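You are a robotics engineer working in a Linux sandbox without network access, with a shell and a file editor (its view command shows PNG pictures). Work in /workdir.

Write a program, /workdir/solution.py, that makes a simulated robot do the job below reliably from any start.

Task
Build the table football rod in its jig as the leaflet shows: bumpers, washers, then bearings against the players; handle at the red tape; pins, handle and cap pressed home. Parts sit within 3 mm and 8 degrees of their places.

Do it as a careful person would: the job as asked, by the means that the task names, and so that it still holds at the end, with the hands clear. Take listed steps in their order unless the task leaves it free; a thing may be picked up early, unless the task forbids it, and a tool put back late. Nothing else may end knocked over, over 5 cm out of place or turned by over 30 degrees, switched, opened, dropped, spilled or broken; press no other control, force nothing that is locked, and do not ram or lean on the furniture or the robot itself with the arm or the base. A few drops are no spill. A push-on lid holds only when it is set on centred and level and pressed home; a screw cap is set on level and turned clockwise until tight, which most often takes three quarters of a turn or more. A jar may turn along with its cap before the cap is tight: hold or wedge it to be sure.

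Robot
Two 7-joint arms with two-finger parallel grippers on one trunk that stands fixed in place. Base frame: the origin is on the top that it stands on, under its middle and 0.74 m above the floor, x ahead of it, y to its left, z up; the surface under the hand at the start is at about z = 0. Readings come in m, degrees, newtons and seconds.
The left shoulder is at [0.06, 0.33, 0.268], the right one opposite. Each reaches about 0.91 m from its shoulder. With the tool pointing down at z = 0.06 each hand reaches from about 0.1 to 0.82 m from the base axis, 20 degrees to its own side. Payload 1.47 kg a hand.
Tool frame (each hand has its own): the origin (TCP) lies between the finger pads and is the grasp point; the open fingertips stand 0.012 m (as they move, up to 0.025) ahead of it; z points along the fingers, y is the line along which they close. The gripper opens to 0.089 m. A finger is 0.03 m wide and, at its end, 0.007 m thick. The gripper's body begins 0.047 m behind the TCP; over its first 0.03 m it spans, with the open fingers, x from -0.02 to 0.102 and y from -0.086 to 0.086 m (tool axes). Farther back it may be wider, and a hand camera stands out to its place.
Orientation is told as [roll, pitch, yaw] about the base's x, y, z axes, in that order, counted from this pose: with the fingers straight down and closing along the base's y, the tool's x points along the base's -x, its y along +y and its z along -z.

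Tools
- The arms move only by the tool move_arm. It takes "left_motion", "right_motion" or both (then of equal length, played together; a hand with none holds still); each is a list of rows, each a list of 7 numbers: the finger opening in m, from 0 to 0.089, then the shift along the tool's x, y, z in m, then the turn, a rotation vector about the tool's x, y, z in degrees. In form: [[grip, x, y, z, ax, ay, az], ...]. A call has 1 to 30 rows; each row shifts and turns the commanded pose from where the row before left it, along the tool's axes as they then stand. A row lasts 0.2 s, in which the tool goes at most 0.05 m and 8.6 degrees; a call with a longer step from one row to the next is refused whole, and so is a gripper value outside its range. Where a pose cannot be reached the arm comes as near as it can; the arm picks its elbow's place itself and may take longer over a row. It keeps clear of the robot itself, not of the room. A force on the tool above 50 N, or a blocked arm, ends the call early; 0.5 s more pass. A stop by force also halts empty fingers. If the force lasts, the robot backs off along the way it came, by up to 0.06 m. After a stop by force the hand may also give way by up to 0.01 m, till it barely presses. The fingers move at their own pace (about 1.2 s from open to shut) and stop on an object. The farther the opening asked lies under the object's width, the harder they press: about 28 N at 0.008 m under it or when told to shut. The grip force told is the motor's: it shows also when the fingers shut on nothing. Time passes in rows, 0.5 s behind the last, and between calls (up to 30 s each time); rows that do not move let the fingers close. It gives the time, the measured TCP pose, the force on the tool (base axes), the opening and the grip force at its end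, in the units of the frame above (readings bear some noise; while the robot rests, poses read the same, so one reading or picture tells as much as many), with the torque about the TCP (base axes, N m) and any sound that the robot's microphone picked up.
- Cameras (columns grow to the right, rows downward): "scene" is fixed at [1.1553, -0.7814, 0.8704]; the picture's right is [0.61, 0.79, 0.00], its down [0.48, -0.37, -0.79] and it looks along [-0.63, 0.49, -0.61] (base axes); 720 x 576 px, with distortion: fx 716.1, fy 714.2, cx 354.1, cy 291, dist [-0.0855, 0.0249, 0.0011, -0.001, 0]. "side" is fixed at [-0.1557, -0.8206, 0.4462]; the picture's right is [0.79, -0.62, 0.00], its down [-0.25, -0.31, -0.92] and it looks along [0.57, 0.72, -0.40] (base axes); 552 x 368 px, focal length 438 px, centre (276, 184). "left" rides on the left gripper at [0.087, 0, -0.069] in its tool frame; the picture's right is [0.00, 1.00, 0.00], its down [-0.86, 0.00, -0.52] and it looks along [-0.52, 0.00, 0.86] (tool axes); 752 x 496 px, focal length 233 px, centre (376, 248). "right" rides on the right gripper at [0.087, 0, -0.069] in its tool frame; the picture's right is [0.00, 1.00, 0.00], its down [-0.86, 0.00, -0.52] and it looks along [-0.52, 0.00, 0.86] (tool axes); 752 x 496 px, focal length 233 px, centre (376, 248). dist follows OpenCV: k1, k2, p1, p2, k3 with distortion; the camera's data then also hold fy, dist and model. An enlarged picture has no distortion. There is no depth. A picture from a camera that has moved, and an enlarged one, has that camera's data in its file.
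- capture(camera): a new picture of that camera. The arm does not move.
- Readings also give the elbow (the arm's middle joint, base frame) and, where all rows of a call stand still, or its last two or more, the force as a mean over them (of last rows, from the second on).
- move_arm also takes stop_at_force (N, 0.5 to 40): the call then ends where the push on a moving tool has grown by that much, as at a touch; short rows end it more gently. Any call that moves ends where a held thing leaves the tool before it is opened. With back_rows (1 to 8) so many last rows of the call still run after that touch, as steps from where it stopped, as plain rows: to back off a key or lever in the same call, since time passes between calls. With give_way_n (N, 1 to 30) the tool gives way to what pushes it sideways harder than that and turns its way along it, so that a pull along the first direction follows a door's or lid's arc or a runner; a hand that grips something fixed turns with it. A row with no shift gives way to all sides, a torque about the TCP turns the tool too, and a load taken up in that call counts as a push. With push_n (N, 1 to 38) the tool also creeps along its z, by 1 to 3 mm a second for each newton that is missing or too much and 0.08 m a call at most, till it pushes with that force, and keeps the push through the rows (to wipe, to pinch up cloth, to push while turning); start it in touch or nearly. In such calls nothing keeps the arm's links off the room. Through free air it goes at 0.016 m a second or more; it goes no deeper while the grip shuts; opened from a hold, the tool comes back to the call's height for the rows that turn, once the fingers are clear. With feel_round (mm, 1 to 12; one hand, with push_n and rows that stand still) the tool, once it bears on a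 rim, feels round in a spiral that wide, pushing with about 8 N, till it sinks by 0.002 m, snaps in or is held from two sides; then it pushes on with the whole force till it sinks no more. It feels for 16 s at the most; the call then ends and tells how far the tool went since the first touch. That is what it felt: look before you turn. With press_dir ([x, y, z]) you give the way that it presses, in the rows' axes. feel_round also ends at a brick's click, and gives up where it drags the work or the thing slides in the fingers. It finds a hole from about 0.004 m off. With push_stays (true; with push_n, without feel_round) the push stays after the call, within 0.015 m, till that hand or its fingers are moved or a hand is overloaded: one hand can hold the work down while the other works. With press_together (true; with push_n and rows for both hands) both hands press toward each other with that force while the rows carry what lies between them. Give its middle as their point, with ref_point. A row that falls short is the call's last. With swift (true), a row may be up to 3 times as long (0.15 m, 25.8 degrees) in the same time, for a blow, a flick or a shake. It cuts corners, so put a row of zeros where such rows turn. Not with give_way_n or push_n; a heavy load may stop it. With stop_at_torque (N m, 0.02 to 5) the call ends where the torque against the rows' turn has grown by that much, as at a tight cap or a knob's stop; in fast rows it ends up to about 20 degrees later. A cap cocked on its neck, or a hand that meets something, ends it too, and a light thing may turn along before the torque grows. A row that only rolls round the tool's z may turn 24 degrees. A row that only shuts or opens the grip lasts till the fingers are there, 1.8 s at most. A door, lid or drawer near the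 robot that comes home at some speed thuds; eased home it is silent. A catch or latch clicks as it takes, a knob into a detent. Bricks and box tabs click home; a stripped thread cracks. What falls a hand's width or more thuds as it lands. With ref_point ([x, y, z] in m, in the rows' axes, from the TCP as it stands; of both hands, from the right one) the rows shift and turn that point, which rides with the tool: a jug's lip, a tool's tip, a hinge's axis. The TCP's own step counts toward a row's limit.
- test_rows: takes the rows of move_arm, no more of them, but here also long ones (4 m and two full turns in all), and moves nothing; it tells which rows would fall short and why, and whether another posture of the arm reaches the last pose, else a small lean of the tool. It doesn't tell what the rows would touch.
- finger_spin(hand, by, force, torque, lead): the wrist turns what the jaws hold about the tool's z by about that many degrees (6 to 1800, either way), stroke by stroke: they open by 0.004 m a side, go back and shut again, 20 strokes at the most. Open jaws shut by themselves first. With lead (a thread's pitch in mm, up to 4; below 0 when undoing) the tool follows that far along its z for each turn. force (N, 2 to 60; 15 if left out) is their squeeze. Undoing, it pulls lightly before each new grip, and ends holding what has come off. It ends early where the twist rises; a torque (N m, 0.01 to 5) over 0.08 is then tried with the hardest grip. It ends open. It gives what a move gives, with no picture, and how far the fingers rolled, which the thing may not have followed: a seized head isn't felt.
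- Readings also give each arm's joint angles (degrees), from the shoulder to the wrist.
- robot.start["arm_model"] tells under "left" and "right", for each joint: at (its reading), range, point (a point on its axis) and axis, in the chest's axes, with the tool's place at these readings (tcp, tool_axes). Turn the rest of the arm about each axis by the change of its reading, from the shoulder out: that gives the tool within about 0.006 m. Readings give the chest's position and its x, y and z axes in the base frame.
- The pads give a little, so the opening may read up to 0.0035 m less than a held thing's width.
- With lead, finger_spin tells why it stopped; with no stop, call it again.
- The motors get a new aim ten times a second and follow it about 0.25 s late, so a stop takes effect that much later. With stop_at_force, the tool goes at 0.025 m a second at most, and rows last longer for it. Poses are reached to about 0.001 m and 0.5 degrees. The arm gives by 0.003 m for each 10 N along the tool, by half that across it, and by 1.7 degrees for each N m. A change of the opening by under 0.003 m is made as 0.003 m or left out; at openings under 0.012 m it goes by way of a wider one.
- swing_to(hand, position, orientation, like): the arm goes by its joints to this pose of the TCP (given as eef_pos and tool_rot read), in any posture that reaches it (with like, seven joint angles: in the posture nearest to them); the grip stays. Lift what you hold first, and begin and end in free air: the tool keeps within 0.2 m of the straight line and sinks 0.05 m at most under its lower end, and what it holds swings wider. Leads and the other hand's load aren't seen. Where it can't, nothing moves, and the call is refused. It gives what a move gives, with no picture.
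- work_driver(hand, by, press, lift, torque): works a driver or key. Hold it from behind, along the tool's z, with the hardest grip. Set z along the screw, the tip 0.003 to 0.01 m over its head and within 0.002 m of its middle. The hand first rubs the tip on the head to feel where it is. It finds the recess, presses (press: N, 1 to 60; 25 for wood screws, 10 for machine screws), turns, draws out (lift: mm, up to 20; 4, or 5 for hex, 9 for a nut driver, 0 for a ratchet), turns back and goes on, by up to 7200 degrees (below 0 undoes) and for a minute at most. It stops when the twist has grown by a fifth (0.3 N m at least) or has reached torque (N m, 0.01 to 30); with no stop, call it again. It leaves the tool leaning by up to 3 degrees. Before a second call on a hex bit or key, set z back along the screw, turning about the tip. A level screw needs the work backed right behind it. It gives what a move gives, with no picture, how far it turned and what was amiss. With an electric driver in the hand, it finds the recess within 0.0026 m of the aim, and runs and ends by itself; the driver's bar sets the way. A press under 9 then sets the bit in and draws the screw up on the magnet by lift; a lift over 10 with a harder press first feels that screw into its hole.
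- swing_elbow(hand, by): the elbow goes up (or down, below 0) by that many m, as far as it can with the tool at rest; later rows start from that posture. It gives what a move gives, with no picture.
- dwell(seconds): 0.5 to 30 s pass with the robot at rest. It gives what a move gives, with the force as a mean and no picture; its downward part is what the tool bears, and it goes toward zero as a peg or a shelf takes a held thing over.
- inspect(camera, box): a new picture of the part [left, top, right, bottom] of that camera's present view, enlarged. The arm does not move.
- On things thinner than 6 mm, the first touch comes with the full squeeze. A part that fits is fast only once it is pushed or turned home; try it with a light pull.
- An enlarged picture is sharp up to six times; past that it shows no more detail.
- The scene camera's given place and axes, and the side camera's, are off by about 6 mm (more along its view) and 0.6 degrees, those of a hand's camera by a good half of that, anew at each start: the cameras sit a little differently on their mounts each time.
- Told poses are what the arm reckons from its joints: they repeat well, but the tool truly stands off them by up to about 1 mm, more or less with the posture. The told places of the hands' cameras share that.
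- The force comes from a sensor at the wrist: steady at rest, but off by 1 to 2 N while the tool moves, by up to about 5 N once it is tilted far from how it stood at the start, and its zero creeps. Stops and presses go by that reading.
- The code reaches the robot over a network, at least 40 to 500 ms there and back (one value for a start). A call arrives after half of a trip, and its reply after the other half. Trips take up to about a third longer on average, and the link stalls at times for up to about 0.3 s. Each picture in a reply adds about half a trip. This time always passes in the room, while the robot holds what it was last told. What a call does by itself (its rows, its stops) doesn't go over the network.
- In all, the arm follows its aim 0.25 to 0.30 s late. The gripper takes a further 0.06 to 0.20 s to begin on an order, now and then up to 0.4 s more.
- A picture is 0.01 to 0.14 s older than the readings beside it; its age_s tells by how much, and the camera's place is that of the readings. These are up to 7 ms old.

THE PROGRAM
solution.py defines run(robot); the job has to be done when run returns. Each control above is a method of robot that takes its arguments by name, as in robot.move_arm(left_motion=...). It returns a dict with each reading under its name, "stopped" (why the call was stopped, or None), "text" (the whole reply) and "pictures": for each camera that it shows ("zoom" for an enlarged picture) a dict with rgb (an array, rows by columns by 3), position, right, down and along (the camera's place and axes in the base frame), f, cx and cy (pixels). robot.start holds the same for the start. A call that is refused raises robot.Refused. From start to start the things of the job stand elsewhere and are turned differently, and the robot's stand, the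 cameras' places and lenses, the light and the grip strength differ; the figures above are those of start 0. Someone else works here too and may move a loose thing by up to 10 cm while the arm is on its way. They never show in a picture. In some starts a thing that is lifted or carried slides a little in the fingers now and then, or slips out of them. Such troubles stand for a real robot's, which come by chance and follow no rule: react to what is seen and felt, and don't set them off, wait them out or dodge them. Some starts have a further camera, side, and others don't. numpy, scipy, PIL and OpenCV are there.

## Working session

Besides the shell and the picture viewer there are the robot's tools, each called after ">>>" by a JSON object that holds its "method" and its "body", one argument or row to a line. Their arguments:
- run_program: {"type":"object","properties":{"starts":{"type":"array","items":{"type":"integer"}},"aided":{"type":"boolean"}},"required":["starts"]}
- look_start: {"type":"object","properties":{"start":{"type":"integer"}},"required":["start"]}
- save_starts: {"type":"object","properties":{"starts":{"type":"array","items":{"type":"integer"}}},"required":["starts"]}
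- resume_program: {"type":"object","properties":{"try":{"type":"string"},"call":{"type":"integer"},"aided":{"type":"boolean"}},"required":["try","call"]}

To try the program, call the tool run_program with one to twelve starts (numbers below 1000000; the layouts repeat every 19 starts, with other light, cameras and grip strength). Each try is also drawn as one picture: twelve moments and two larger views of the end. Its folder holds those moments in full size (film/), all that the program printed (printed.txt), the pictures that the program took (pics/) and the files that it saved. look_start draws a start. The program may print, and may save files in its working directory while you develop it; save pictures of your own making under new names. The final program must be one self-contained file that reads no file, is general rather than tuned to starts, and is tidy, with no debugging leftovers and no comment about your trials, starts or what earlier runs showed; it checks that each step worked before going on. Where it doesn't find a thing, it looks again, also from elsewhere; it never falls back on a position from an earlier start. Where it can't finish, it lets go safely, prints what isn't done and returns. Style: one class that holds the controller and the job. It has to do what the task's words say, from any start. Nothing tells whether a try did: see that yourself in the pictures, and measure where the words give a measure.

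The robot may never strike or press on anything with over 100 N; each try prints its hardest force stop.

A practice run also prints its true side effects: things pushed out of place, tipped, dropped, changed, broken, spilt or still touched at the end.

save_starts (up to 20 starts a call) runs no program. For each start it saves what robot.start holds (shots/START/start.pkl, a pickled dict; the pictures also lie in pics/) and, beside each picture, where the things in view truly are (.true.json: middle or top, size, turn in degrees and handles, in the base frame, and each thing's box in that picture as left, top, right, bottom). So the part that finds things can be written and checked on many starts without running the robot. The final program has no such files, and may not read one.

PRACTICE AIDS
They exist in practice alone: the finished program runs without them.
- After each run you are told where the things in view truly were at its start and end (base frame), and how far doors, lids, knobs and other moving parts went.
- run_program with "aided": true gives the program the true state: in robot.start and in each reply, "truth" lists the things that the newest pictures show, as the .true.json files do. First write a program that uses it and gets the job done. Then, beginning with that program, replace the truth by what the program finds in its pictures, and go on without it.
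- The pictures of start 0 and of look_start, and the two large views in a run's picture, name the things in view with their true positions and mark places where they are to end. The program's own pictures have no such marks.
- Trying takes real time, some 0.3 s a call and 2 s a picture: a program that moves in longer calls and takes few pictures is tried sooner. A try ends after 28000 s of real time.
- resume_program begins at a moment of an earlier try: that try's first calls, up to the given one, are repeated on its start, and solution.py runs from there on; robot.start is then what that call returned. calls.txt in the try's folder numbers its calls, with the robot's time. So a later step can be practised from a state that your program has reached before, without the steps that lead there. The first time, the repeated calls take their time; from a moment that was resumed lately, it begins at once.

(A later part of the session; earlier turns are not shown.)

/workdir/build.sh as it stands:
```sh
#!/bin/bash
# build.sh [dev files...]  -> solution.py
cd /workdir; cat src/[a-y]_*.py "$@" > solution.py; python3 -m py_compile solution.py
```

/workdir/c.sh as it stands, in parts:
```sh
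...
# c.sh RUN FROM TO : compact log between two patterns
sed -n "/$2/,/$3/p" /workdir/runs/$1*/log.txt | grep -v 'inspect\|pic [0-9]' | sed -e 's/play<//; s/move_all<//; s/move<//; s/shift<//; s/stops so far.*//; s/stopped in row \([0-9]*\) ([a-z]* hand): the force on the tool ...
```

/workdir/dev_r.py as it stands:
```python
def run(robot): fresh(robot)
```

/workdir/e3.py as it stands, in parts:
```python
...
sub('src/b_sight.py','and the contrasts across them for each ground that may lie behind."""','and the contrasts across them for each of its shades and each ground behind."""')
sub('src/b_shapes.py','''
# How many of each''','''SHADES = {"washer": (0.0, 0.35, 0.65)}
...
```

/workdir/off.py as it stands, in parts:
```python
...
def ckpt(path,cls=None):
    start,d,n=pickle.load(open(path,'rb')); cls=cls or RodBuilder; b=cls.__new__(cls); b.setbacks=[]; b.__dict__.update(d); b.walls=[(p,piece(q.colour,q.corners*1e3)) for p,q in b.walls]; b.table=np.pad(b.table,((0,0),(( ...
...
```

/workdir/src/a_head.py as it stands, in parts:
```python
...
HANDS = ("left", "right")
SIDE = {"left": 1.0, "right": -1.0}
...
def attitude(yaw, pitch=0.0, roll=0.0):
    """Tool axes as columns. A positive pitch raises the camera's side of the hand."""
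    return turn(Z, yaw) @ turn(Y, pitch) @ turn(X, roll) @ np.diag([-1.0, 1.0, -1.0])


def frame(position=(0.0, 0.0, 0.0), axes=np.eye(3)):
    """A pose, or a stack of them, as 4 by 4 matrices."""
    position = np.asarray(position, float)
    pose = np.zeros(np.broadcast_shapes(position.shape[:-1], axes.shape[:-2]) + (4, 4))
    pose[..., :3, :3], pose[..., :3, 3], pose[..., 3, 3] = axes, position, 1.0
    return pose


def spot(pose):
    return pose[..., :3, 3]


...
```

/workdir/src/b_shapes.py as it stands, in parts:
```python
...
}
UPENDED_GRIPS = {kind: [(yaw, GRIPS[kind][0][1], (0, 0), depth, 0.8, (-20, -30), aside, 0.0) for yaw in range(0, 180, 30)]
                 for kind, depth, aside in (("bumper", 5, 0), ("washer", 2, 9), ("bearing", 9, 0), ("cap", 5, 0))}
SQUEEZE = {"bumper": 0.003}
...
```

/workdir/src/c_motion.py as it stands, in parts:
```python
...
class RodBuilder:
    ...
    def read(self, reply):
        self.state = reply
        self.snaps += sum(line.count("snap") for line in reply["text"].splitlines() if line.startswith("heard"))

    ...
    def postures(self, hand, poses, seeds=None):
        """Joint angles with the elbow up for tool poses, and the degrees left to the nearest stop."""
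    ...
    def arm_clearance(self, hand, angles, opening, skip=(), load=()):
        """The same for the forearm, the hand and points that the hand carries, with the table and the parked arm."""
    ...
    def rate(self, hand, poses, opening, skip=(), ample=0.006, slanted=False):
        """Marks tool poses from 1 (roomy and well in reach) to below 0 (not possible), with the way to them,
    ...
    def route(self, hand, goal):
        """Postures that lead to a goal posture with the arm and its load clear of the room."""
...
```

>>> {"method": "resume_program", "body": {
  "try": "066_start285",
  "call": 751
}}

```text
start 285: the program ran to its end; ended at 1526 s after 434 calls; force stops 0; side effects: none; picture: runs/079_start285/film.png
truly, at the start (base frame, m): football player middle [0.297, 0.191, 0.013], turned -80.0 degrees; player chest middle [0.409, -0.06, 0.007], turned 160.0 degrees; football player middle [0.39, 0.269, 0.013], turned -92.0 degrees; player chest middle [0.125, 0.084, 0.007], turned 155.0 degrees; football player middle [0.366, 0.362, 0.013], turned -84.0 degrees; player chest middle [0.454, -0.184, 0.007], turned 79.0 degrees; player rod middle [0.188, -0.07, 0.022], turned 90.0 degrees; rod bumper middle [0.405, -0.27, 0.019], turned 90.0 degrees; rod bumper middle [0.473, -0.27, 0.019], turned 90.0 degrees; rod washer middle [0.405, -0.318, 0.021], turned 90.0 degrees; rod washer middle [0.473, -0.318, 0.021], turned 90.0 degrees; rod bearing middle [0.405, -0.366, 0.025], turned -126.0 degrees; rod bearing middle [0.473, -0.366, 0.025], turned -126.0 degrees; end cap middle [0.473, -0.439, 0.017], turned -90.0 degrees; push pin middle [0.572, -0.318, 0.004], turned 173.0 degrees; push pin middle [0.611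, -0.364, 0.004], turned 61.0 degrees
truly, at the end (base frame, m): football player middle [0.295, -0.07, 0.043], turned -90.0 degrees; player chest middle [0.31, -0.07, 0.053], turned 90.0 degrees; football player middle [0.295, -0.24, 0.043], turned -90.0 degrees; player chest middle [0.31, 0.099, 0.053], turned 90.0 degrees; football player middle [0.296, 0.099, 0.043], turned -90.0 degrees; player chest middle [0.309, -0.24, 0.053], turned 90.0 degrees; player rod middle [0.309, -0.07, 0.045], turned 0.0 degrees; rod bumper middle [0.309, -0.271, 0.045], turned 180.0 degrees; rod bumper middle [0.309, 0.13, 0.045], turned 0.0 degrees; rod washer middle [0.144, -0.007, 0.003], turned 179.0 degrees; rod washer middle [0.473, -0.318, 0.021], turned 90.0 degrees; rod bearing middle [0.405, -0.366, 0.025], turned -126.0 degrees; rod bearing middle [0.473, -0.366, 0.025], turned -126.0 degrees; end cap middle [0.473, -0.439, 0.017], turned -90.0 degrees; push pin middle [0.31, 0.099, 0.052], turned -61.0 degrees; push pin middle [0.309, -0.24, 0.051], turned -74.0 degrees
[True, True, False, True, 'lost', True, True, True, True, True, True, False, True, True, True, True]
```

```bash
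cd /workdir && grep 'VARIANT\|RESULT\|set_grip<pick\|STOP' runs/079*/log.txt | grep -v 'w4[0-9]\.[0-9]/0' | sed -e 's/play<//; s/move_all<//; s/move<//; s/shift<//; s/stops so far.*//' | grep -v "'stop_at_force': 2.0" | cut -c1-140
```

```text
755 996s set_grip<pick  R p[318.8, -306.4, 111.7] r[10.0, 0.0, 89.8] F[-0.4, 0.1, -0.3] w50.4/0   
775 1015s set_grip<pick  R p[404.6, -318.5, 38.7] r[0.0, 0.1, 89.7] F[-0.1, 0.1, -0.2] w28.8/27   
VARIANT 11 0.0 3 12 [153.5   1.1  26.9]
844 1120s set_grip<pick  R p[153.6, 3.2, 29.2] r[0.1, -30.1, -100.3] F[-0.1, 0.3, 5.1] w29.6/28   
RESULT True
VARIANT 11 0.0 3 12 [153.1   2.3  26.9]
862 1141s set_grip<pick  R p[153.0, 1.0, 29.2] r[0.1, -29.9, -100.7] F[0.3, 1.2, 2.8] w29.6/27   
RESULT True
VARIANT 11 0.0 3 12 [152.8   1.3  26.9]
RESULT False
VARIANT 11 0.0 3 12 [152.    0.3  26.9]
884 1164s set_grip<pick  R p[151.6, 1.2, 29.2] r[0.0, -29.8, -78.1] F[0.8, 0.7, 2.7] w30.0/27   
RESULT True
VARIANT 9 0.8 2 12 [152.7  -4.8  27.7]
909 1195s set_grip<pick  R p[153.2, -7.3, 29.8] r[0.3, -30.0, 101.1] F[-0.4, -1.1, 4.6] w29.1/27   
910 1196s pick  R p[153.2, -7.9, 40.2] r[0.4, -29.9, 101.1] F[-1.0, -0.2, -0.7] w18.4/0  STOP stopped in row 2 (right hand): the held thing 
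RESULT lost
VARIANT 9 0.8 2 12 [146.6   0.2  27.7]
970 1286s set_grip<pick  R p[146.7, 1.7, 29.1] r[0.0, -30.0, -91.7] F[-0.3, -0.4, 3.7] w28.8/27   
RESULT True
VARIANT 9 0.8 2 12 [146.4   1.9  27.7]
996 1314s set_grip<pick  R p[145.5, 1.2, 29.2] r[0.1, -30.0, -84.1] F[0.6, 1.3, 2.9] w29.1/28   
RESULT True
VARIANT 9 0.8 2 12 [145.2   1.8  27.7]
1014 1334s set_grip<pick  R p[144.9, 2.1, 29.2] r[0.0, -30.0, -83.6] F[-0.4, -0.6, 4.5] w29.1/28   
RESULT True
VARIANT 9 0.0 2.2 12 [144.7   1.5  26.9]
1038 1360s set_grip<pick  R p[144.7, 1.6, 29.2] r[0.1, -29.7, -83.1] F[-1.4, 0.8, 5.3] w29.1/28   
RESULT True
VARIANT 9 0.0 2.2 12 [148.9  -2.5  26.9]
1057 1382s set_grip<pick  R p[150.1, -4.4, 28.9] r[-0.1, -30.0, 178.9] F[-0.5, 1.0, 1.9] w28.8/27   
RESULT True
VARIANT 9 0.0 2.2 12 [145.9  -1.2  26.9]
1075 1403s set_grip<pick  R p[146.2, 0.8, 29.1] r[0.0, -29.9, -99.2] F[0.4, 1.0, 2.7] w29.1/28   
RESULT True
VARIANT 9 0.0 2.2 12 [146.7  -6.8  26.9]
RESULT False
VARIANT 11 0.5 3 12 [145.7  -5.1  27.4]
1102 1438s set_grip<pick  R p[145.3, -2.8, 28.9] r[-0.1, -29.8, -90.8] F[0.6, 1.1, 3.1] w28.8/27   
RESULT True
VARIANT 11 0.5 3 12 [145.1  -3.   27.4]
1128 1465s set_grip<pick  R p[144.5, -3.1, 29.3] r[-0.1, -29.8, -90.3] F[0.6, 1.1, 3.0] w28.8/28   
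RESULT True
VARIANT 11 0.5 3 12 [144.8  -4.4  27.4]
1159 1496s set_grip<pick  R p[144.1, -4.6, 29.2] r[0.1, -30.0, -89.9] F[0.4, -0.2, 3.7] w28.8/27   
RESULT True
VARIANT 11 0.5 3 12 [144.2  -4.1  27.4]
1177 1516s set_grip<pick  R p[144.1, -2.3, 29.3] r[0.2, -29.8, -97.7] F[0.2, 1.4, 2.5] w29.6/28   
RESULT True
```

```bash
cd /workdir && python3 - <<'E'
import re
p='src/b_shapes.py'; s=open(p).read()
s=s.replace("(0, 0), depth, 0.8, (-20, -30), aside, 0.0)","(0, 0), depth, 1.8, (-20, -30), aside, 0.0)").replace('("washer", 2, 9)','("washer", 3, 11.5)')
open(p,'w').write(s)
E
grep -n -A1 '^UPENDED_GRIPS' src/b_shapes.py; ./build.sh dev.py dev_a.py dev_r.py
```

```text
167:UPENDED_GRIPS = {kind: [(yaw, GRIPS[kind][0][1], (0, 0), depth, 1.8, (-20, -30), aside, 0.0) for yaw in range(0, 180, 30)]
168-                 for kind, depth, aside in (("bumper", 5, 0), ("washer", 3, 11.5), ("bearing", 9, 0), ("cap", 5, 0))}
```

>>> {"method": "run_program", "body": {
  "starts": [308,311,312,316,305,318]
}}

```text
start 308: the program ran to its end; ended at 1350 s after 733 calls; force stops 0; side effects: none; picture: runs/080_start308/film.png
truly, at the start (base frame, m): football player middle [0.363, 0.27, 0.013], turned -116.0 degrees; player chest middle [0.447, 0.073, 0.007], turned -115.0 degrees; football player middle [0.459, 0.374, 0.013], turned -70.0 degrees; player chest middle [0.253, 0.273, 0.007], turned -142.0 degrees; football player middle [0.294, 0.487, 0.013], turned -109.0 degrees; player chest middle [0.304, -0.214, 0.007], turned -50.0 degrees; player rod middle [0.188, 0.03, 0.022], turned 90.0 degrees; rod bumper middle [0.405, -0.17, 0.019], turned 90.0 degrees; rod bumper middle [0.473, -0.17, 0.019], turned 90.0 degrees; rod washer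 middle [0.405, -0.218, 0.021], turned 90.0 degrees; rod washer middle [0.473, -0.218, 0.021], turned 90.0 degrees; rod bearing middle [0.405, -0.266, 0.025], turned -126.0 degrees; rod bearing middle [0.473, -0.266, 0.025], turned -126.0 degrees; end cap middle [0.473, -0.339, 0.017], turned -90.0 degrees; push pin middle [0.081, -0.058, 0.004], turned 29.0 degrees; push pin middle [0.323, -0.271, 0.004], turned 115.0 degrees
truly, at the end (base frame, m): football player middle [0.296, 0.201, 0.043], turned -90.0 degrees; player chest middle [0.31, 0.029, 0.053], turned -90.0 degrees; football player middle [0.296, -0.141, 0.043], turned -90.0 degrees; player chest middle [0.309, 0.202, 0.053], turned -90.0 degrees; football player middle [0.296, 0.03, 0.043], turned -90.0 degrees; player chest middle [0.31, -0.141, 0.053], turned -90.0 degrees; player rod middle [0.31, 0.029, 0.045], turned 0.0 degrees; rod bumper middle [0.405, -0.17, 0.019], turned 90.0 degrees; rod bumper middle [0.473, -0.17, 0.019], turned 90.0 degrees; rod washer middle [0.405, -0.218, 0.021], turned 90.0 degrees; rod washer middle [0.473, -0.218, 0.021], turned 90.0 degrees; rod bearing middle [0.405, -0.266, 0.025], turned -126.0 degrees; rod bearing middle [0.473, -0.266, 0.025], turned -126.0 degrees; end cap middle [0.473, -0.339, 0.017], turned -90.0 degrees; push pin middle [0.31, -0.14, 0.051], turned 45.0 degrees; push pin middle [0.323, -0.271, 0.004], turned 115.0 degrees
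rod again
Stopped: a pin could not be taken. Not done: pin 3, bumpers, washers, bearings, handle and cap, last look

start 311: the program ran to its end; ended at 1971 s after 1392 calls; force stops 0; side effects: none; picture: runs/080_start311/film.png
truly, at the start (base frame, m): football player middle [0.422, 0.207, 0.013], turned -81.0 degrees; player chest middle [0.393, 0.044, 0.007], turned -85.0 degrees; football player middle [0.485, 0.299, 0.013], turned -72.0 degrees; player chest middle [0.263, 0.211, 0.007], turned 81.0 degrees; football player middle [0.266, 0.349, 0.013], turned -157.0 degrees; player chest middle [0.32, 0.222, 0.007], turned 3.0 degrees; player rod middle [0.188, -0.07, 0.022], turned 90.0 degrees; rod bumper middle [0.405, -0.27, 0.019], turned 90.0 degrees; rod bumper middle [0.473, -0.27, 0.019], turned 90.0 degrees; rod washer middle [0.405, -0.318, 0.021], turned 90.0 degrees; rod washer middle [0.473, -0.318, 0.021], turned 90.0 degrees; rod bearing middle [0.405, -0.366, 0.025], turned -126.0 degrees; rod bearing middle [0.473, -0.366, 0.025], turned -126.0 degrees; end cap middle [0.473, -0.439, 0.017], turned -90.0 degrees; push pin middle [0.223, -0.14, 0.004], turned 54.0 degrees; push pin middle [0.441, -0.086, 0.004], turned 151.0 degrees
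truly, at the end (base frame, m): football player middle [0.297, -0.241, 0.043], turned -90.0 degrees; player chest middle [0.309, 0.099, 0.053], turned -90.0 degrees; football player middle [0.296, -0.071, 0.043], turned -90.0 degrees; player chest middle [0.31, -0.071, 0.053], turned 90.0 degrees; football player middle [0.295, 0.099, 0.043], turned -90.0 degrees; player chest middle [0.311, -0.24, 0.053], turned 90.0 degrees; player rod middle [0.31, -0.071, 0.045], turned -180.0 degrees; rod bumper middle [0.311, -0.272, 0.045], turned -180.0 degrees; rod bumper middle [0.309, 0.13, 0.045], turned -180.0 degrees; rod washer middle [0.311, -0.286, 0.045], turned -180.0 degrees; rod washer middle [0.309, 0.144, 0.045], turned -180.0 degrees; rod bearing middle [0.311, -0.302, 0.045], turned -180.0 degrees; rod bearing middle [0.309, 0.16, 0.045], turned -180.0 degrees; end cap middle [0.308, 0.364, 0.045], turned -1.0 degrees; push pin middle [0.31, -0.071, 0.052], turned 49.0 degrees; push pin middle [0.311, -0.241, 0.052], turned 46.0 degrees
All parts are on their seats and pressed, but 4 of 5 push fits were heard to snap.

start 312: the program ran to its end; ended at 3932 s after 1998 calls; force stops 0; side effects: none; picture: runs/080_start312/film.png
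truly, at the start (base frame, m): football player middle [0.408, 0.132, 0.013], turned -149.0 degrees; player chest middle [0.245, 0.181, 0.007], turned 41.0 degrees; football player middle [0.413, 0.252, 0.013], turned -84.0 degrees; player chest middle [0.261, 0.288, 0.007], turned 12.0 degrees; football player middle [0.382, 0.397, 0.013], turned 73.0 degrees; player chest middle [0.397, -0.041, 0.007], turned -27.0 degrees; player rod middle [0.188, -0.07, 0.022], turned 90.0 degrees; rod bumper middle [0.405, -0.27, 0.019], turned 90.0 degrees; rod bumper middle [0.473, -0.27, 0.019], turned 90.0 degrees; rod washer middle [0.405, -0.318, 0.021], turned 90.0 degrees; rod washer middle [0.473, -0.318, 0.021], turned 90.0 degrees; rod bearing middle [0.405, -0.366, 0.025], turned -126.0 degrees; rod bearing middle [0.473, -0.366, 0.025], turned -126.0 degrees; end cap middle [0.473, -0.439, 0.017], turned -90.0 degrees; push pin middle [0.442, -0.098, 0.004], turned -178.0 degrees; push pin middle [0.107, -0.211, 0.004], turned 54.0 degrees
truly, at the end (base frame, m): football player middle [0.295, 0.099, 0.043], turned -90.0 degrees; player chest middle [0.311, -0.24, 0.053], turned 90.0 degrees; football player middle [0.296, -0.071, 0.043], turned -90.0 degrees; player chest middle [0.31, -0.071, 0.053], turned 90.0 degrees; football player middle [0.297, -0.241, 0.043], turned -90.0 degrees; player chest middle [0.309, 0.099, 0.053], turned -90.0 degrees; player rod middle [0.31, -0.071, 0.045], turned 0.0 degrees; rod bumper middle [0.309, 0.13, 0.045], turned -180.0 degrees; rod bumper middle [0.311, -0.272, 0.045], turned 0.0 degrees; rod washer middle [0.311, -0.285, 0.045], turned 0.0 degrees; rod washer middle [0.309, 0.144, 0.045], turned 0.0 degrees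; rod bearing middle [0.309, 0.16, 0.045], turned 0.0 degrees; rod bearing middle [0.311, -0.302, 0.045], turned 0.0 degrees; end cap middle [0.308, 0.364, 0.045], turned 0.0 degrees; push pin middle [0.31, -0.071, 0.051], turned 42.0 degrees; push pin middle [0.309, 0.099, 0.051], turned -65.0 degrees
rod again
All parts are on their seats and pressed, but 4 of 5 push fits were heard to snap.

start 316: the program ran to its end; ended at 2506 s after 1591 calls; force stops 3, the hardest at 65 N; side effects: cabclip was pushed out of place; cabclip was pushed out of place; cabinet leaflet was pushed out of place; cabvent was pushed out of place; picture: runs/080_start316/film.png
truly, at the start (base frame, m): football player middle [0.422, 0.16, 0.013], turned 173.0 degrees; player chest middle [0.46, -0.181, 0.007], turned 125.0 degrees; football player middle [0.418, 0.281, 0.013], turned -96.0 degrees; player chest middle [0.285, 0.299, 0.007], turned 18.0 degrees; football player middle [0.397, 0.374, 0.013], turned -117.0 degrees; player chest middle [0.407, 0.006, 0.007], turned 131.0 degrees; player rod middle [0.188, -0.07, 0.022], turned 90.0 degrees; rod bumper middle [0.405, -0.27, 0.019], turned 90.0 degrees; rod bumper middle [0.473, -0.27, 0.019], turned 90.0 degrees; rod washer middle [0.405, -0.318, 0.021], turned 90.0 degrees; rod washer middle [0.473, -0.318, 0.021], turned 90.0 degrees; rod bearing middle [0.405, -0.366, 0.025], turned -126.0 degrees; rod bearing middle [0.473, -0.366, 0.025], turned -126.0 degrees; end cap middle [0.473, -0.439, 0.017], turned -90.0 degrees; push pin middle [0.447, -0.064, 0.004], turned -18.0 degrees; push pin middle [0.575, -0.355, 0.004], turned 82.0 degrees
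truly, at the end (base frame, m): football player middle [0.295, -0.241, 0.043], turned -90.0 degrees; player chest middle [0.309, -0.24, 0.053], turned 90.0 degrees; football player middle [0.295, 0.099, 0.043], turned -90.0 degrees; player chest middle [0.309, -0.071, 0.053], turned 90.0 degrees; football player middle [0.295, -0.071, 0.043], turned -90.0 degrees; player chest middle [0.31, 0.099, 0.053], turned 90.0 degrees; player rod middle [0.309, -0.071, 0.045], turned 0.0 degrees; rod bumper middle [0.309, 0.13, 0.045], turned 180.0 degrees; rod bumper middle [0.309, -0.272, 0.045], turned 0.0 degrees; rod washer middle [0.309, 0.144, 0.045], turned 0.0 degrees; rod washer middle [0.309, -0.285, 0.045], turned 0.0 degrees; rod bearing middle [0.309, 0.16, 0.045], turned 0.0 degrees; rod bearing middle [0.309, -0.302, 0.045], turned 0.0 degrees; end cap middle [0.309, 0.364, 0.045], turned 0.0 degrees; push pin middle [0.309, -0.071, 0.051], turned 103.0 degrees; push pin middle [0.309, -0.241, 0.052], turned -74.0 degrees
player 3 Blocked
player 3 Blocked
handle and cap Lost
All parts are on their seats and pressed, but 4 of 5 push fits were heard to snap.

start 305: the program ran to its end; ended at 2028 s after 1307 calls; force stops 0; side effects: none; picture: runs/080_start305/film.png
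truly, at the start (base frame, m): football player middle [0.438, 0.199, 0.013], turned -93.0 degrees; player chest middle [0.303, 0.251, 0.007], turned 52.0 degrees; football player middle [0.43, 0.268, 0.013], turned -97.0 degrees; player chest middle [0.119, -0.03, 0.007], turned -13.0 degrees; football player middle [0.413, 0.335, 0.013], turned 90.0 degrees; player chest middle [0.449, -0.074, 0.007], turned -114.0 degrees; player rod middle [0.188, -0.07, 0.022], turned 90.0 degrees; rod bumper middle [0.405, -0.27, 0.019], turned 90.0 degrees; rod bumper middle [0.473, -0.27, 0.019], turned 90.0 degrees; rod washer middle [0.405, -0.318, 0.021], turned 90.0 degrees; rod washer middle [0.473, -0.318, 0.021], turned 90.0 degrees; rod bearing middle [0.405, -0.366, 0.025], turned -126.0 degrees; rod bearing middle [0.473, -0.366, 0.025], turned -126.0 degrees; end cap middle [0.473, -0.439, 0.017], turned -90.0 degrees; push pin middle [0.402, -0.01, 0.004], turned 129.0 degrees; push pin middle [0.222, -0.249, 0.004], turned -77.0 degrees
truly, at the end (base frame, m): football player middle [0.295, 0.099, 0.043], turned -90.0 degrees; player chest middle [0.31, -0.241, 0.053], turned 90.0 degrees; football player middle [0.296, -0.071, 0.043], turned -90.0 degrees; player chest middle [0.309, 0.099, 0.053], turned -90.0 degrees; football player middle [0.296, -0.241, 0.043], turned -90.0 degrees; player chest middle [0.31, -0.07, 0.053], turned -90.0 degrees; player rod middle [0.309, -0.071, 0.045], turned 0.0 degrees; rod bumper middle [0.309, -0.272, 0.045], turned 0.0 degrees; rod bumper middle [0.309, 0.13, 0.045], turned -180.0 degrees; rod washer middle [0.309, 0.144, 0.045], turned -180.0 degrees; rod washer middle [0.309, -0.286, 0.045], turned 0.0 degrees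; rod bearing middle [0.309, -0.302, 0.045], turned 0.0 degrees; rod bearing middle [0.309, 0.16, 0.045], turned 0.0 degrees; end cap middle [0.309, 0.364, 0.045], turned 0.0 degrees; push pin middle [0.31, -0.241, 0.052], turned 45.0 degrees; push pin middle [0.309, 0.099, 0.051], turned -59.0 degrees
All parts are on their seats and pressed, but 4 of 5 push fits were heard to snap.

start 318: the program ran to its end; ended at 2347 s after 1426 calls; force stops 0; side effects: none; picture: runs/080_start318/film.png
truly, at the start (base frame, m): football player middle [0.408, 0.083, 0.013], turned -100.0 degrees; player chest middle [0.27, 0.126, 0.007], turned -168.0 degrees; football player middle [0.444, 0.195, 0.013], turned -71.0 degrees; player chest middle [0.46, -0.299, 0.007], turned 8.0 degrees; football player middle [0.278, 0.213, 0.013], turned -85.0 degrees; player chest middle [0.521, 0.107, 0.007], turned 121.0 degrees; player rod middle [0.188, -0.17, 0.022], turned 90.0 degrees; rod bumper middle [0.405, -0.37, 0.019], turned 90.0 degrees; rod bumper middle [0.473, -0.37, 0.019], turned 90.0 degrees; rod washer middle [0.405, -0.418, 0.021], turned 90.0 degrees; rod washer middle [0.473, -0.418, 0.021], turned 90.0 degrees; rod bearing middle [0.405, -0.466, 0.025], turned -126.0 degrees; rod bearing middle [0.473, -0.466, 0.025], turned -126.0 degrees; end cap middle [0.473, -0.539, 0.017], turned -90.0 degrees; push pin middle [0.229, 0.054, 0.004], turned -174.0 degrees; push pin middle [0.14, -0.44, 0.004], turned 93.0 degrees
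truly, at the end (base frame, m): football player middle [0.297, -0.34, 0.043], turned -90.0 degrees; player chest middle [0.31, -0.001, 0.053], turned -90.0 degrees; football player middle [0.297, -0.17, 0.043], turned -90.0 degrees; player chest middle [0.31, -0.34, 0.053], turned 90.0 degrees; football player middle [0.296, -0.001, 0.043], turned -90.0 degrees; player chest middle [0.31, -0.17, 0.053], turned 90.0 degrees; player rod middle [0.31, -0.17, 0.046], turned 0.0 degrees; rod bumper middle [0.311, -0.372, 0.045], turned 0.0 degrees; rod bumper middle [0.31, 0.031, 0.045], turned 0.0 degrees; rod washer middle [0.31, 0.045, 0.045], turned 0.0 degrees; rod washer middle [0.311, -0.385, 0.045], turned 0.0 degrees; rod bearing middle [0.311, -0.402, 0.045], turned 0.0 degrees; rod bearing middle [0.31, 0.061, 0.045], turned 180.0 degrees; end cap middle [0.31, 0.265, 0.045], turned 0.0 degrees; push pin middle [0.31, -0.17, 0.052], turned 45.0 degrees; push pin middle [0.31, -0.001, 0.051], turned 28.0 degrees
chest 2 Lost
bearings Lost
All parts are on their seats and pressed, but 4 of 5 push fits were heard to snap.
```

```bash
cd /workdir; grep -n 'STEP\|PLAN\|SHOVE\|ROUND\|FOUND\|limit\|blocked\|REFUSED\|DETECT' runs/080_start316/log.txt | sed -e 's/play<//; s/move_all<//; s/move<//; s/shift<//; s/stops so far.*//' | cut -c1-230 | head -64
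```

```text
26:  DETECT jig [([309, -69, 0], 0, 0.51)]
85:  DETECT leaflet [([506, -71, 0], 0, 0.71)]
86:  DETECT tray [([439, -388, 0], 0, 0.59)]
87:  DETECT rod [([187, -70, 22], 90, 0.55)]
88:  DETECT player [([419, 146, 0], -97, 0.57), ([408, 367, 0], -27, 0.51), ([431, 280, 0], -6, 0.5)]
89:  DETECT chest [([406, 6, 0], -139, 0.58), ([459, -181, 0], 35, 0.48), ([284, 297, 0], -72, 0.4)]
90:  DETECT pin block [([409, -145, 0], 0, 0.64)]
91:  DETECT rest [([188, 219, 0], 0, 0.59), ([188, -361, 0], 0, 0.51)]
92:  DETECT dish [([540, 329, 0], 5, 0.89)]
93:  DETECT bearing [([404, -366, 26], -90, 0.59), ([472, -366, 26], -90, 0.58)]
94:  DETECT handle [([404, -465, 21], -90, 0.68)]
95:  DETECT bumper [([472, -270, 19], -90, 0.74), ([404, -270, 19], -90, 0.7)]
96:  DETECT washer [([472, -319, 20], -90, 0.74), ([405, -319, 20], -90, 0.7)]
97:  DETECT cap [([472, -440, 17], 89, 0.54)]
98:  DETECT pin [([572, -369, 6], 83, 0.79), ([538, -305, 6], -123, 0.75), ([433, -59, 6], -21, 0.72)]
100:  PLAN chest 3 right via [460.  60.   0.] 1.20 w30 dem0.00  tilt0
119:  PLAN chest 3 right via [460.  60.   0.] 1.20 w30 dem0.00  tilt0
151:  ROUND chest 3 [284. 299.   0.] 0.08 v23-26 True m0.73 [258.1 209.2   0. ] h-77 x-0 z90
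153:  FOUND chest 3 [284. 299.   0.] -> [258. 209.   0.] 
154:  PLAN chest 3 right via [460.  60.   0.] 1.20 w30 dem0.00  tilt0
204:STEP room for the players True snaps 0
206:  PLAN player 1 left direct 0.95 w40 dem0.00  tilt0
207:  PLAN player 2 left direct 0.95 w40 dem0.00  tilt0
208:  PLAN player 3 left direct 0.95 w40 dem0.00  tilt0
251:STEP player 1 True snaps 0
253:  PLAN player 2 left direct 0.95 w40 dem0.00  tilt0
254:  PLAN player 3 left direct 0.95 w40 dem0.00  tilt0
302:STEP player 2 True snaps 0
304:  PLAN player 3 right direct 0.95 w40 dem0.00  tilt0
313:220 367s swing<travel<pick<fetch<fit_player  R p[579.3, 120.6, 218.6] r[1.0, 0.1, -39.7] F[-0.6, -1.8, 1.3] w62.9/8 q[40, 50, 1, 44, 0, 84, -99] STOP stopped (right hand): the force on the tool passed its limit at 50 N (the re
314:STEP player 3 Blocked
315:  PLAN player 3 right direct 0.95 w40 dem0.00  tilt0
317:222 372s swing<travel<pick<fetch<fit_player  R p[539.6, 172.0, 218.4] r[0.7, 0.2, -87.0] F[0.1, -0.2, 2.6] w60.8/2 q[46, 56, 2, 33, -2, 90, -46] STOP stopped (right hand): the force on the tool passed its limit at 65 N (the re
318:STEP player 3 Blocked
319:  PLAN player 3 left direct 0.95 w40 dem0.00  tilt0
353:250 419s swing<travel<visit<overlook<look_round  R p[427.4, 282.8, 239.0] r[1.7, -24.2, -0.7] F[-0.2, -0.8, 0.7] w53.6/2 q[64, 43, 2, 59, -24, 68, -107] STOP stopped (right hand): the force on the tool passed its limit at 50 N
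358:  ROUND player 3 [431. 280.   0.] 0.08 v36-39 True m0.65 [423.3 312.1   0. ] h11 x-0 z90
360:  FOUND player 3 [431. 280.   0.] -> [423. 312.   0.] 
361:  PLAN player 3 left direct 0.95 w40 dem0.00  tilt0
406:STEP player 3 True snaps 0
408:STEP room at the ends True snaps 0
410:STEP room for the rod True snaps 0
505:STEP rod True snaps 0
507:  PLAN chest 1 left direct 1.20 w30 dem0.00  tilt0
508:  PLAN chest 2 left direct 1.20 w30 dem0.00  tilt0
509:  PLAN chest 3 left direct 1.20 w30 dem0.00  tilt0
534:  ROUND chest 1 [406.   6.  -0.] 0.08 v50-53 True m0.67 [396.  -28.5   0. ] h-3 x-0 z90
536:  FOUND chest 1 [406.   6.  -0.] -> [396. -29.   0.] 
537:  PLAN chest 1 left direct 1.20 w30 dem0.00  tilt0
538:  PLAN chest 2 left direct 1.20 w30 dem0.00  tilt0
539:  PLAN chest 3 left direct 1.20 w30 dem0.00  tilt0
559:  PLAN chest 1 left via [140.   0.   0.] 0.87 w40 dem0.27  tilt0
560:  PLAN chest 2 left direct 1.20 w30 dem0.00  tilt0
561:  PLAN chest 3 left direct 1.20 w30 dem0.00  tilt0
592:  ROUND chest 2 [ 459. -181.    0.] 0.08 v56-59 True m0.66 [ 444.2 -200.2    0. ] h3 x0 z90
594:  FOUND chest 2 [ 459. -181.    0.] -> [ 444. -200.    0.] 
595:  PLAN chest 1 left via [140.   0.   0.] 0.87 w40 dem0.27  tilt0
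596:  PLAN chest 2 left direct 0.97 w30 dem0.00  tilt0
597:  PLAN chest 3 left direct 1.20 w30 dem0.00  tilt0
634:  ROUND chest 3 [459.  58.   0.] 0.08 v61-64 True m0.73 [397.8  14.7   0. ] h95 x0 z90
636:  FOUND chest 3 [459.  58.   0.] -> [398.  15.   0.] 
637:  PLAN chest 1 left via [140.   0.   0.] 0.10 w30 dem0.38 pinch tilt0
638:  PLAN chest 2 left direct 0.97 w30 dem0.00  tilt0
639:  PLAN chest 3 left direct 0.69 w30 dem0.00  tilt0
```

View /workdir/runs/080_start316/film.png

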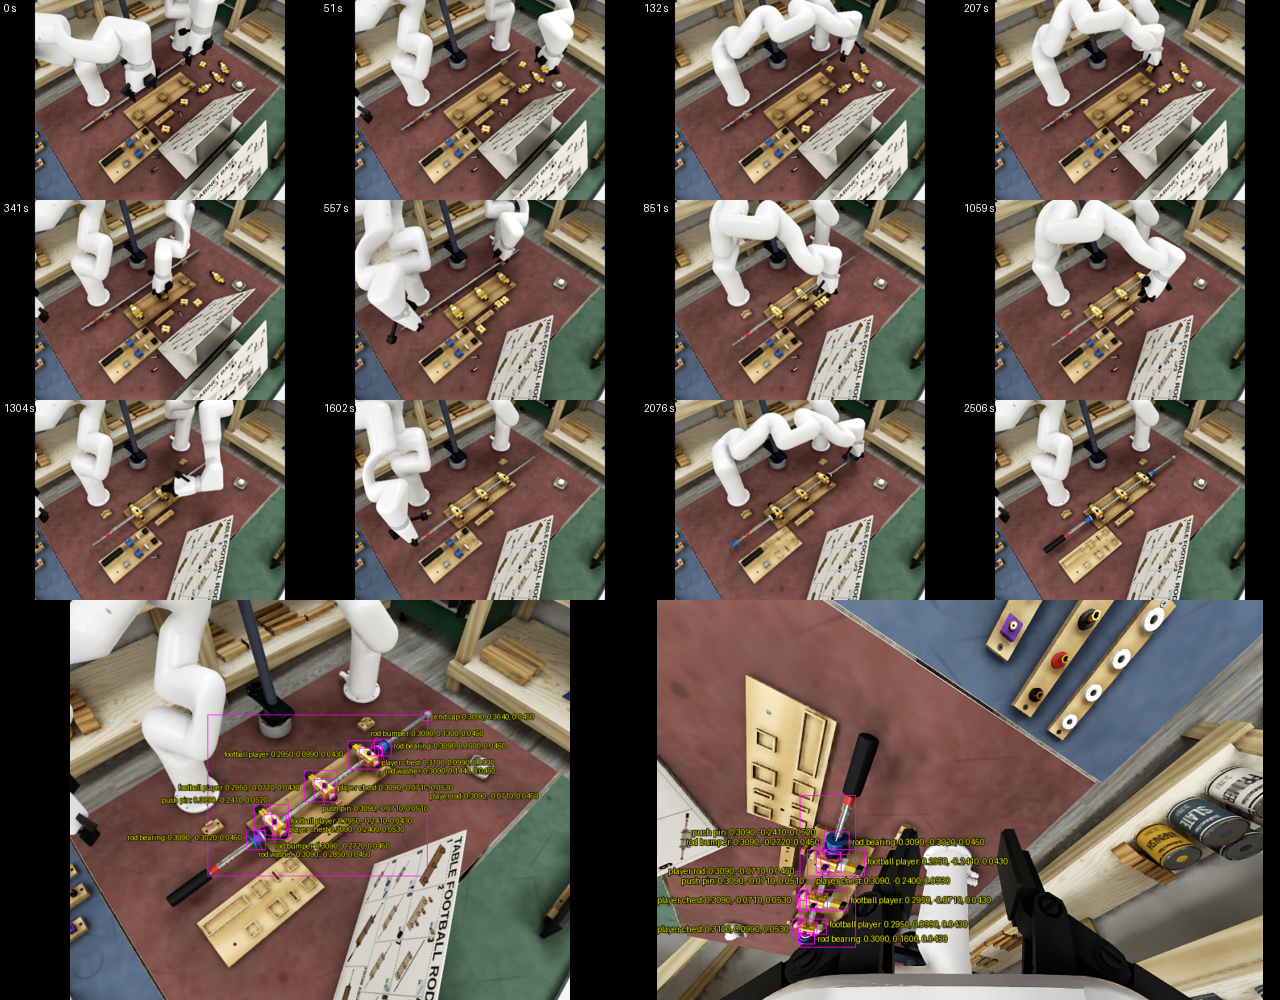

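```bash
cd /workdir && sed -n '298,324p;346,356p' runs/080_start316/log.txt | sed -e 's/play<//; s/move_all<//; s/move<//; s/shift<//; s/stops so far.*//' | grep -v 'inspect\|pic \|fit ' | cut -c1-200; sed -n '219,223p' runs/080_start316/calls.txt | cut -c1-250; cat off.py | head -40
```

```text
STEP player 2 True snaps 0
CHECKPOINT ck_player_3 211
  PLAN player 3 right direct 0.95 w40 dem0.00  tilt0
212 353s swing<travel<park<pick<fetch  L p[465.8, 212.7, 179.2] r[-0.3, -0.9, 80.1] F[-0.2, 0.1, -0.8] w52.0/0 q[15, -6, 1, 132, -1, 54, -83]  
213 355s swing<travel<park<pick<fetch  L p[387.8, 484.0, 233.3] r[-0.4, -0.5, 160.1] F[-0.5, 0.2, -0.5] w52.0/0 q[-27, -21, 2, 137, 0, 64, -45]  
214 357s swing<travel<park<pick<fetch  L p[179.6, 600.3, 270.3] r[0.2, -0.1, -119.8] F[-0.4, 0.6, -0.6] w52.0/0 q[-67, -36, 0, 142, 0, 74, -6]  
215 358s travel<park<pick<fetch  L p[180.0, 600.4, 270.4] r[0.1, -0.1, -120.1] F[-0.3, 0.5, -0.4] w52.0/0   
216 359s set_grip<pick<fetch<fit_player  R p[180.2, -600.8, 270.1] r[0.0, 0.1, 120.1] F[0.0, -0.3, -0.6] w60.1/0   
217 361s swing<travel<pick<fetch<fit_player  R p[180.7, -601.4, 311.7] r[0.0, 0.2, 120.1] F[0.4, 0.1, -0.2] w60.1/0 q[-66, -36, 0, 135, 0, 81, -6]  
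218 363s swing<travel<pick<fetch<fit_player  R p[482.8, -523.8, 336.3] r[0.2, 0.3, -162.0] F[-0.3, 0.1, -0.2] w60.1/0 q[-26, -3, 2, 103, 0, 80, -43]  
219 365s swing<travel<pick<fetch<fit_player  R p[653.2, -146.6, 263.8] r[0.0, 0.1, -83.9] F[-0.2, -0.1, 0.0] w60.1/0 q[18, 30, -1, 70, 0, 80, -79]  
220 367s swing<travel<pick<fetch<fit_player  R p[579.3, 120.6, 218.6] r[1.0, 0.1, -39.7] F[-0.6, -1.8, 1.3] w62.9/8 q[40, 50, 1, 44, 0, 84, -99] STOP stopped (right hand): the force on the tool passed
STEP player 3 Blocked
  PLAN player 3 right direct 0.95 w40 dem0.00  tilt0
221 370s set_grip<pick<fetch<fit_player  R p[577.5, 118.5, 222.3] r[-0.3, -0.2, -40.2] F[0.0, 0.2, -0.3] w67.6/1  STOP stopped in row 1 (right hand): the held thing left the tool; the commanded pose i
222 372s swing<travel<pick<fetch<fit_player  R p[539.6, 172.0, 218.4] r[0.7, 0.2, -87.0] F[0.1, -0.2, 2.6] w60.8/2 q[46, 56, 2, 33, -2, 90, -46] STOP stopped (right hand): the force on the tool passed
STEP player 3 Blocked
  PLAN player 3 left direct 0.95 w40 dem0.00  tilt0
223 375s swing<travel<park<pick<fetch  R p[618.3, -141.6, 302.2] r[0.8, -0.2, -124.5] F[-0.2, -0.4, -0.9] w60.1/0 q[19, 23, 0, 75, -1, 82, -37]  
224 378s swing<travel<park<pick<fetch  R p[474.3, -399.4, 300.2] r[0.7, 0.0, -162.8] F[-0.1, -0.2, -0.2] w60.1/0 q[-8, -12, -1, 118, -1, 74, -26]  
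225 379s swing<travel<park<pick<fetch  R p[347.1, -553.6, 366.4] r[0.4, 0.4, 158.5] F[-0.2, -0.3, -0.4] w60.1/0 q[-38, -22, 0, 116, 0, 86, -16]  
226 382s swing<travel<park<pick<fetch  R p[180.1, -600.0, 420.4] r[-0.1, -0.1, 120.2] F[0.0, -0.3, -0.4] w60.1/0 q[-65, -32, -1, 114, 0, 98, -6]  
227 383s swing<travel<park<pick<fetch  R p[179.7, -600.1, 270.3] r[-0.1, -0.2, 120.2] F[-0.3, -0.6, -0.1] w60.1/0 q[-66, -36, 0, 142, 0, 74, -6]  
243 406s swing<travel<park<visit<overlook  L p[355.6, 499.0, 222.0] r[-4.8, -11.4, -178.3] F[-0.3, 0.2, -0.5] w60.1/0 q[-27, -18, 3, 135, -8, 72, -20]  
244 407s swing<travel<park<visit<overlook  L p[180.6, 600.0, 270.4] r[0.4, 0.2, -120.0] F[-0.6, 0.1, -0.8] w60.1/0 q[-67, -36, 0, 142, 1, 74, -6]  
245 409s travel<park<visit<overlook  L p[180.4, 600.6, 270.2] r[0.2, 0.1, -120.2] F[-0.3, 0.2, -0.6] w60.1/0   
246 411s swing<travel<visit<overlook<look_round  R p[180.0, -600.7, 371.0] r[-0.1, 0.1, 120.2] F[0.2, -0.4, -0.4] w60.1/0 q[-65, -34, -1, 124, 0, 90, -6]  
247 413s swing<travel<visit<overlook<look_round  R p[458.8, -526.1, 386.3] r[7.3, -2.8, -161.3] F[0.1, -0.1, -0.2] w60.1/0 q[-22, -8, 0, 101, -7, 85, -41]  
248 416s swing<travel<visit<overlook<look_round  R p[627.8, -166.8, 345.6] r[9.0, -12.7, -82.0] F[-0.3, -0.3, 0.1] w60.1/0 q[21, 18, 1, 78, -15, 79, -75]  
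249 418s swing<travel<visit<overlook<look_round  R p[422.6, 282.8, 268.6] r[1.7, -23.6, -0.6] F[0.8, 6.8, 12.4] w62.9/6 q[65, 43, 2, 54, -23, 73, -109]  
250 419s swing<travel<visit<overlook<look_round  R p[427.4, 282.8, 239.0] r[1.7, -24.2, -0.7] F[-0.2, -0.8, 0.7] w53.6/2 q[64, 43, 2, 59, -24, 68, -107] STOP stopped (right hand): the force on the too
251 422s swing<travel<visit<visit<overlook  R p[424.8, 275.7, 154.5] r[-0.1, -23.0, 30.0] F[-0.1, 0.0, -0.1] w59.5/0 q[62, 37, 0, 83, -18, 41, -137]  
252 422s travel<visit<visit<overlook  R p[424.5, 275.7, 154.5] r[-0.1, -23.0, 30.0] F[0.0, -0.1, -0.2] w59.5/0   
219 365.2 s swing_to
220 366.7 s swing_to
221 369.9 s move_arm
222 372.2 s swing_to
223 375.3 s swing_to
# offline: a builder on a saved start
import glob,pickle,time,sys
for _f in sorted(glob.glob('/workdir/src/[a-y]_*.py')): _src=globals().get('_src','')+open(_f).read()
exec(compile(_src,'/workdir/solution.py','exec'))
np.set_printoptions(precision=4,suppress=True,linewidth=160)
def builder(s=0): return RodBuilder(SimpleNamespace(start=pickle.load(open(f'/workdir/shots/{s}/start.pkl','rb'))))
def ckpt(path,cls=None):
    start,d,n=pickle.load(open(path,'rb')); cls=cls or RodBuilder; b=cls.__new__(cls); b.setbacks=[]; b.__dict__.update(d); b.walls=[(p,piece(q.colour,q.corners*1e3)) for p,q in b.walls]; b.table=np.pad(b.table,((0,0),((860-b.table.shape[1])//2,)*2)); b.robot=SimpleNamespace(start=start); return b
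from PIL import Image
def overlay(view,items,size=None,crop=None):
    im=np.clip(view.smooth,0,255).astype(np.uint8).copy(); k=2; im=cv2.resize(im,None,fx=k,fy=k,interpolation=cv2.INTER_CUBIC); allp=[]
    for it in items:
        kind,pose=it[:2]; e=outline(view,kind,pose,it[2] if len(it)>2 else ())
        if not len(e.points): continue
        p=(project(view,placed(pose,e.points))+.5)*k-.5; allp.append(p)
        for q in p: cv2.circle(im,tuple(np.round(q*8).astype(int)),12,(0,255,0),-1,cv2.LINE_AA,3)
    if crop and allp:
        p=np.concatenate(allp); c=(p.min(0)+p.max(0))/2; r=(p.max(0)-p.min(0)).max()*crop/2+10
        im=cv2.warpAffine(im,np.array([[200/r,0,200-c[0]*200/r],[0,200/r,200-c[1]*200/r]]),(400,400),flags=cv2.INTER_AREA)
    return im
def sheet(ims,cols,w,name='m0',labels=None):
    h=int(max(i.shape[0]*w/i.shape[1] for i in ims)); M=np.zeros((h*((len(ims)+cols-1)//cols),w*cols,3),np.uint8)
    for j,i in enumerate(ims):
        i=cv2.resize(i,(w,int(i.shape[0]*w/i.shape[1])),interpolation=cv2.INTER_AREA)
        if labels: cv2.putText(i,str(labels[j]),(3,14),0,.45,(0,255,255),1,cv2.LINE_AA)
        M[h*(j//cols):h*(j//cols)+i.shape[0],w*(j%cols):w*(j%cols+1)]=i
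    Image.fromarray(M).save(f'/workdir/pics/{name}.png')
def unslim(d):
    v=make_view(dict(rgb=d['rgb'],f=d['f'],cx=d['centre'][0]+.5,cy=d['centre'][1]+.5),d['pose'],[(d['tool'],p) for p in finger_pieces(d['width'])],d['hand']); return v
def data(s):
    D=pickle.load(open(glob.glob(f'/workdir/runs/01[09]_start{s}/data.pkl')[0],'rb'))
    if 'tiles' in D:
        c=[t for t in D['truth'] if t['name']=='player rod'][0]['centre'][1]
        return [make_view(p,told_pose(p),[],h) for i,(h,p) in enumerate(D['tiles']) if i%3!=1],[make_view(p,told_pose(p),[],h) for h,p in D['cal']],c
    return [unslim(d) for d in D['survey']],[unslim(d) for d in D['cal']],D['c']
SETS=(1,6,16,105,106,111,20,14,4,37)
def vload(run,n):
    d=pickle.load(open(glob.glob(f'/workdir/runs/{run}*/v{n:03d}.pkl')[0],'rb')); d['rgb']=cv2.imdecode(d['rgb'],1); v=unslim(d); v.d=d; v.n=n; return v
def fits_of(run):
    out=[]; f=open(glob.glob(f'/workdir/runs/{run}*/fits.pkl')[0],'rb')
```

```bash
cd /workdir && cat > t37.py <<'E'
exec(open('off.py').read())
src=open('src/c_motion.py').read()
rng=np.random.default_rng(0)
def clear(b,hand,stops):
    way=np.concatenate([np.linspace(a,c,3+int(np.abs(c-a).max()/2)) for a,c in zip(stops,stops[1:])])
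    return b.arm_clearance(hand,way,b.opening[hand]).min()
res=[]; t0=time.time()
for run in ('080_start316','080_start308','080_start318'):
    b=ckpt(f'runs/{run}/ck_player_3.pkl')
    for hand in HANDS:
        b.opening[hand]=0.05
        P=np.array([frame([rng.uniform(.05,.62),rng.uniform(-.6,.55),rng.choice([.08,.08,.15])],attitude(rng.uniform(0,360),rng.choice([0,0,-20,20]))) for _ in range(200)])
        P=P[b.rate(hand,P,0.05)>0.3][:60]
        park=frame(b.shoulder[hand]*[1,1,0]+[0.12,SIDE[hand]*0.27,0.27],attitude(180+SIDE[hand]*60))
        Q=b.postures(hand,P)[0]; qp=b.postures(hand,park[None])[0][0]
        for i,q in enumerate(Q):
            s=qp if i%2 else Q[i-1]
            b.state=dict(b.state); b.state[hand+'_joint angles']=s
            e=b.arm_clearance(hand,np.array([s,q]),0.05).min()
            try: st=b.route(hand,q); c=clear(b,hand,st); n=len(st)
            except Blocked: c=-1; n=0
            res.append((c,e,n))
            if c<min(e,0.006)-0.002 and '-v' in sys.argv: print(run[-3:],hand,'park' if i%2 else (spot(P[i-1])*1e3).round(),(spot(P[i])*1e3).round(),'c%.0f e%.0f'%(c*1e3,e*1e3),n)
r=np.array(res); print(len(r),'neg',(r[:,0]<0).sum(),'refused',(r[:,0]==-1).sum(),'<5mm',(r[:,0]<np.minimum(.005,r[:,1]-.002)).sum(),'<10mm',(r[:,0]<np.minimum(.01,r[:,1]-.002)).sum(),'t%.0f'%(time.time()-t0))
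E
python3 t37.py -v | tail -32
```

```text
316 right [ 189. -572.  150.] [456. 216.  80.] c-10 e30 5
316 right park [439. 319.  80.] c-20 e30 4
316 right [439. 319.  80.] [ 369. -575.   80.] c-14 e30 4
308 right [282. 340. 150.] [294. 349.  80.] c-20 e5 2
318 right park [569. 164.  80.] c-22 e30 5
318 right [569. 164.  80.] [ 527. -520.   80.] c-15 e27 4
318 right park [571. 231.  80.] c-11 e30 4
360 neg 7 refused 0 <5mm 8 <10mm 11 t79
```

```bash
cd /workdir && grep -n 'STEP\|PLAN\|SHOVE\|ROUND\|FOUND\|limit\|blocked\|REFUSED\|DETECT pin\|INHAND' runs/080_start308/log.txt | sed -e 's/play<//; s/move_all<//; s/move<//; s/shift<//; s/stops so far.*//' | cut -c1-170 | grep -i 'pin\|room' | head -70
```

```text
90:  DETECT pin block [([410, -45, 0], 0, 0.63)]
98:  DETECT pin [([110, -192, 6], -78, 0.79), ([69, -65, 6], 29, 0.78), ([329, -284, 6], 116, 0.68)]
140:STEP room for the players True snaps 0
288:  PLAN player 2 left via [453. 320.   0.] 1.02 w21 dem0.15 pinch tilt0
383:STEP room at the ends True snaps 0
385:STEP room for the rod True snaps 0
707:  PLAN pin 1 right via [140.  14.   6.] 0.67 w12 dem0.34  tilt8
708:  PLAN pin 2 left via [140. -14.   6.] 0.72 w12 dem0.40  tilt8
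749:  INHAND pin ok [0.5 0.1 0.2] 0.1
756:  PLAN pin 1 right via [140. -86.   6.] 0.67 w12 dem0.34  tilt8
757:  PLAN pin 2 left direct 1.20 w12 dem0.00  tilt90
784:  INHAND pin ok [-0.   0.6  0.2] 1.1
793:  INHAND pin ok [-0.2  0.1  0. ] 0.1
847:STEP pin 1 True snaps 1
849:  PLAN pin 1 right via [140.  14.   6.] 0.67 w12 dem0.34  tilt8
885:  INHAND pin ok [0.3 0.1 0. ] 1.0
892:  PLAN pin 1 right direct 1.20 w12 dem0.00  tilt90
919:  INHAND pin ok [-0.1  0.2 -0.2] 0.7
931:  INHAND pin ok [ 0.3 -0.1  0.2] 0.0
981:STEP pin 2 True snaps 2
1005:  ROUND pin 3 [ 329. -284.    0.] 0.08 v66-69 True m0.68 [ 328.6 -284.1    6.5] h116 x-8 z82
1007:  FOUND pin 3 [ 329. -284.    6.] -> [ 329. -284.    7.] 
```

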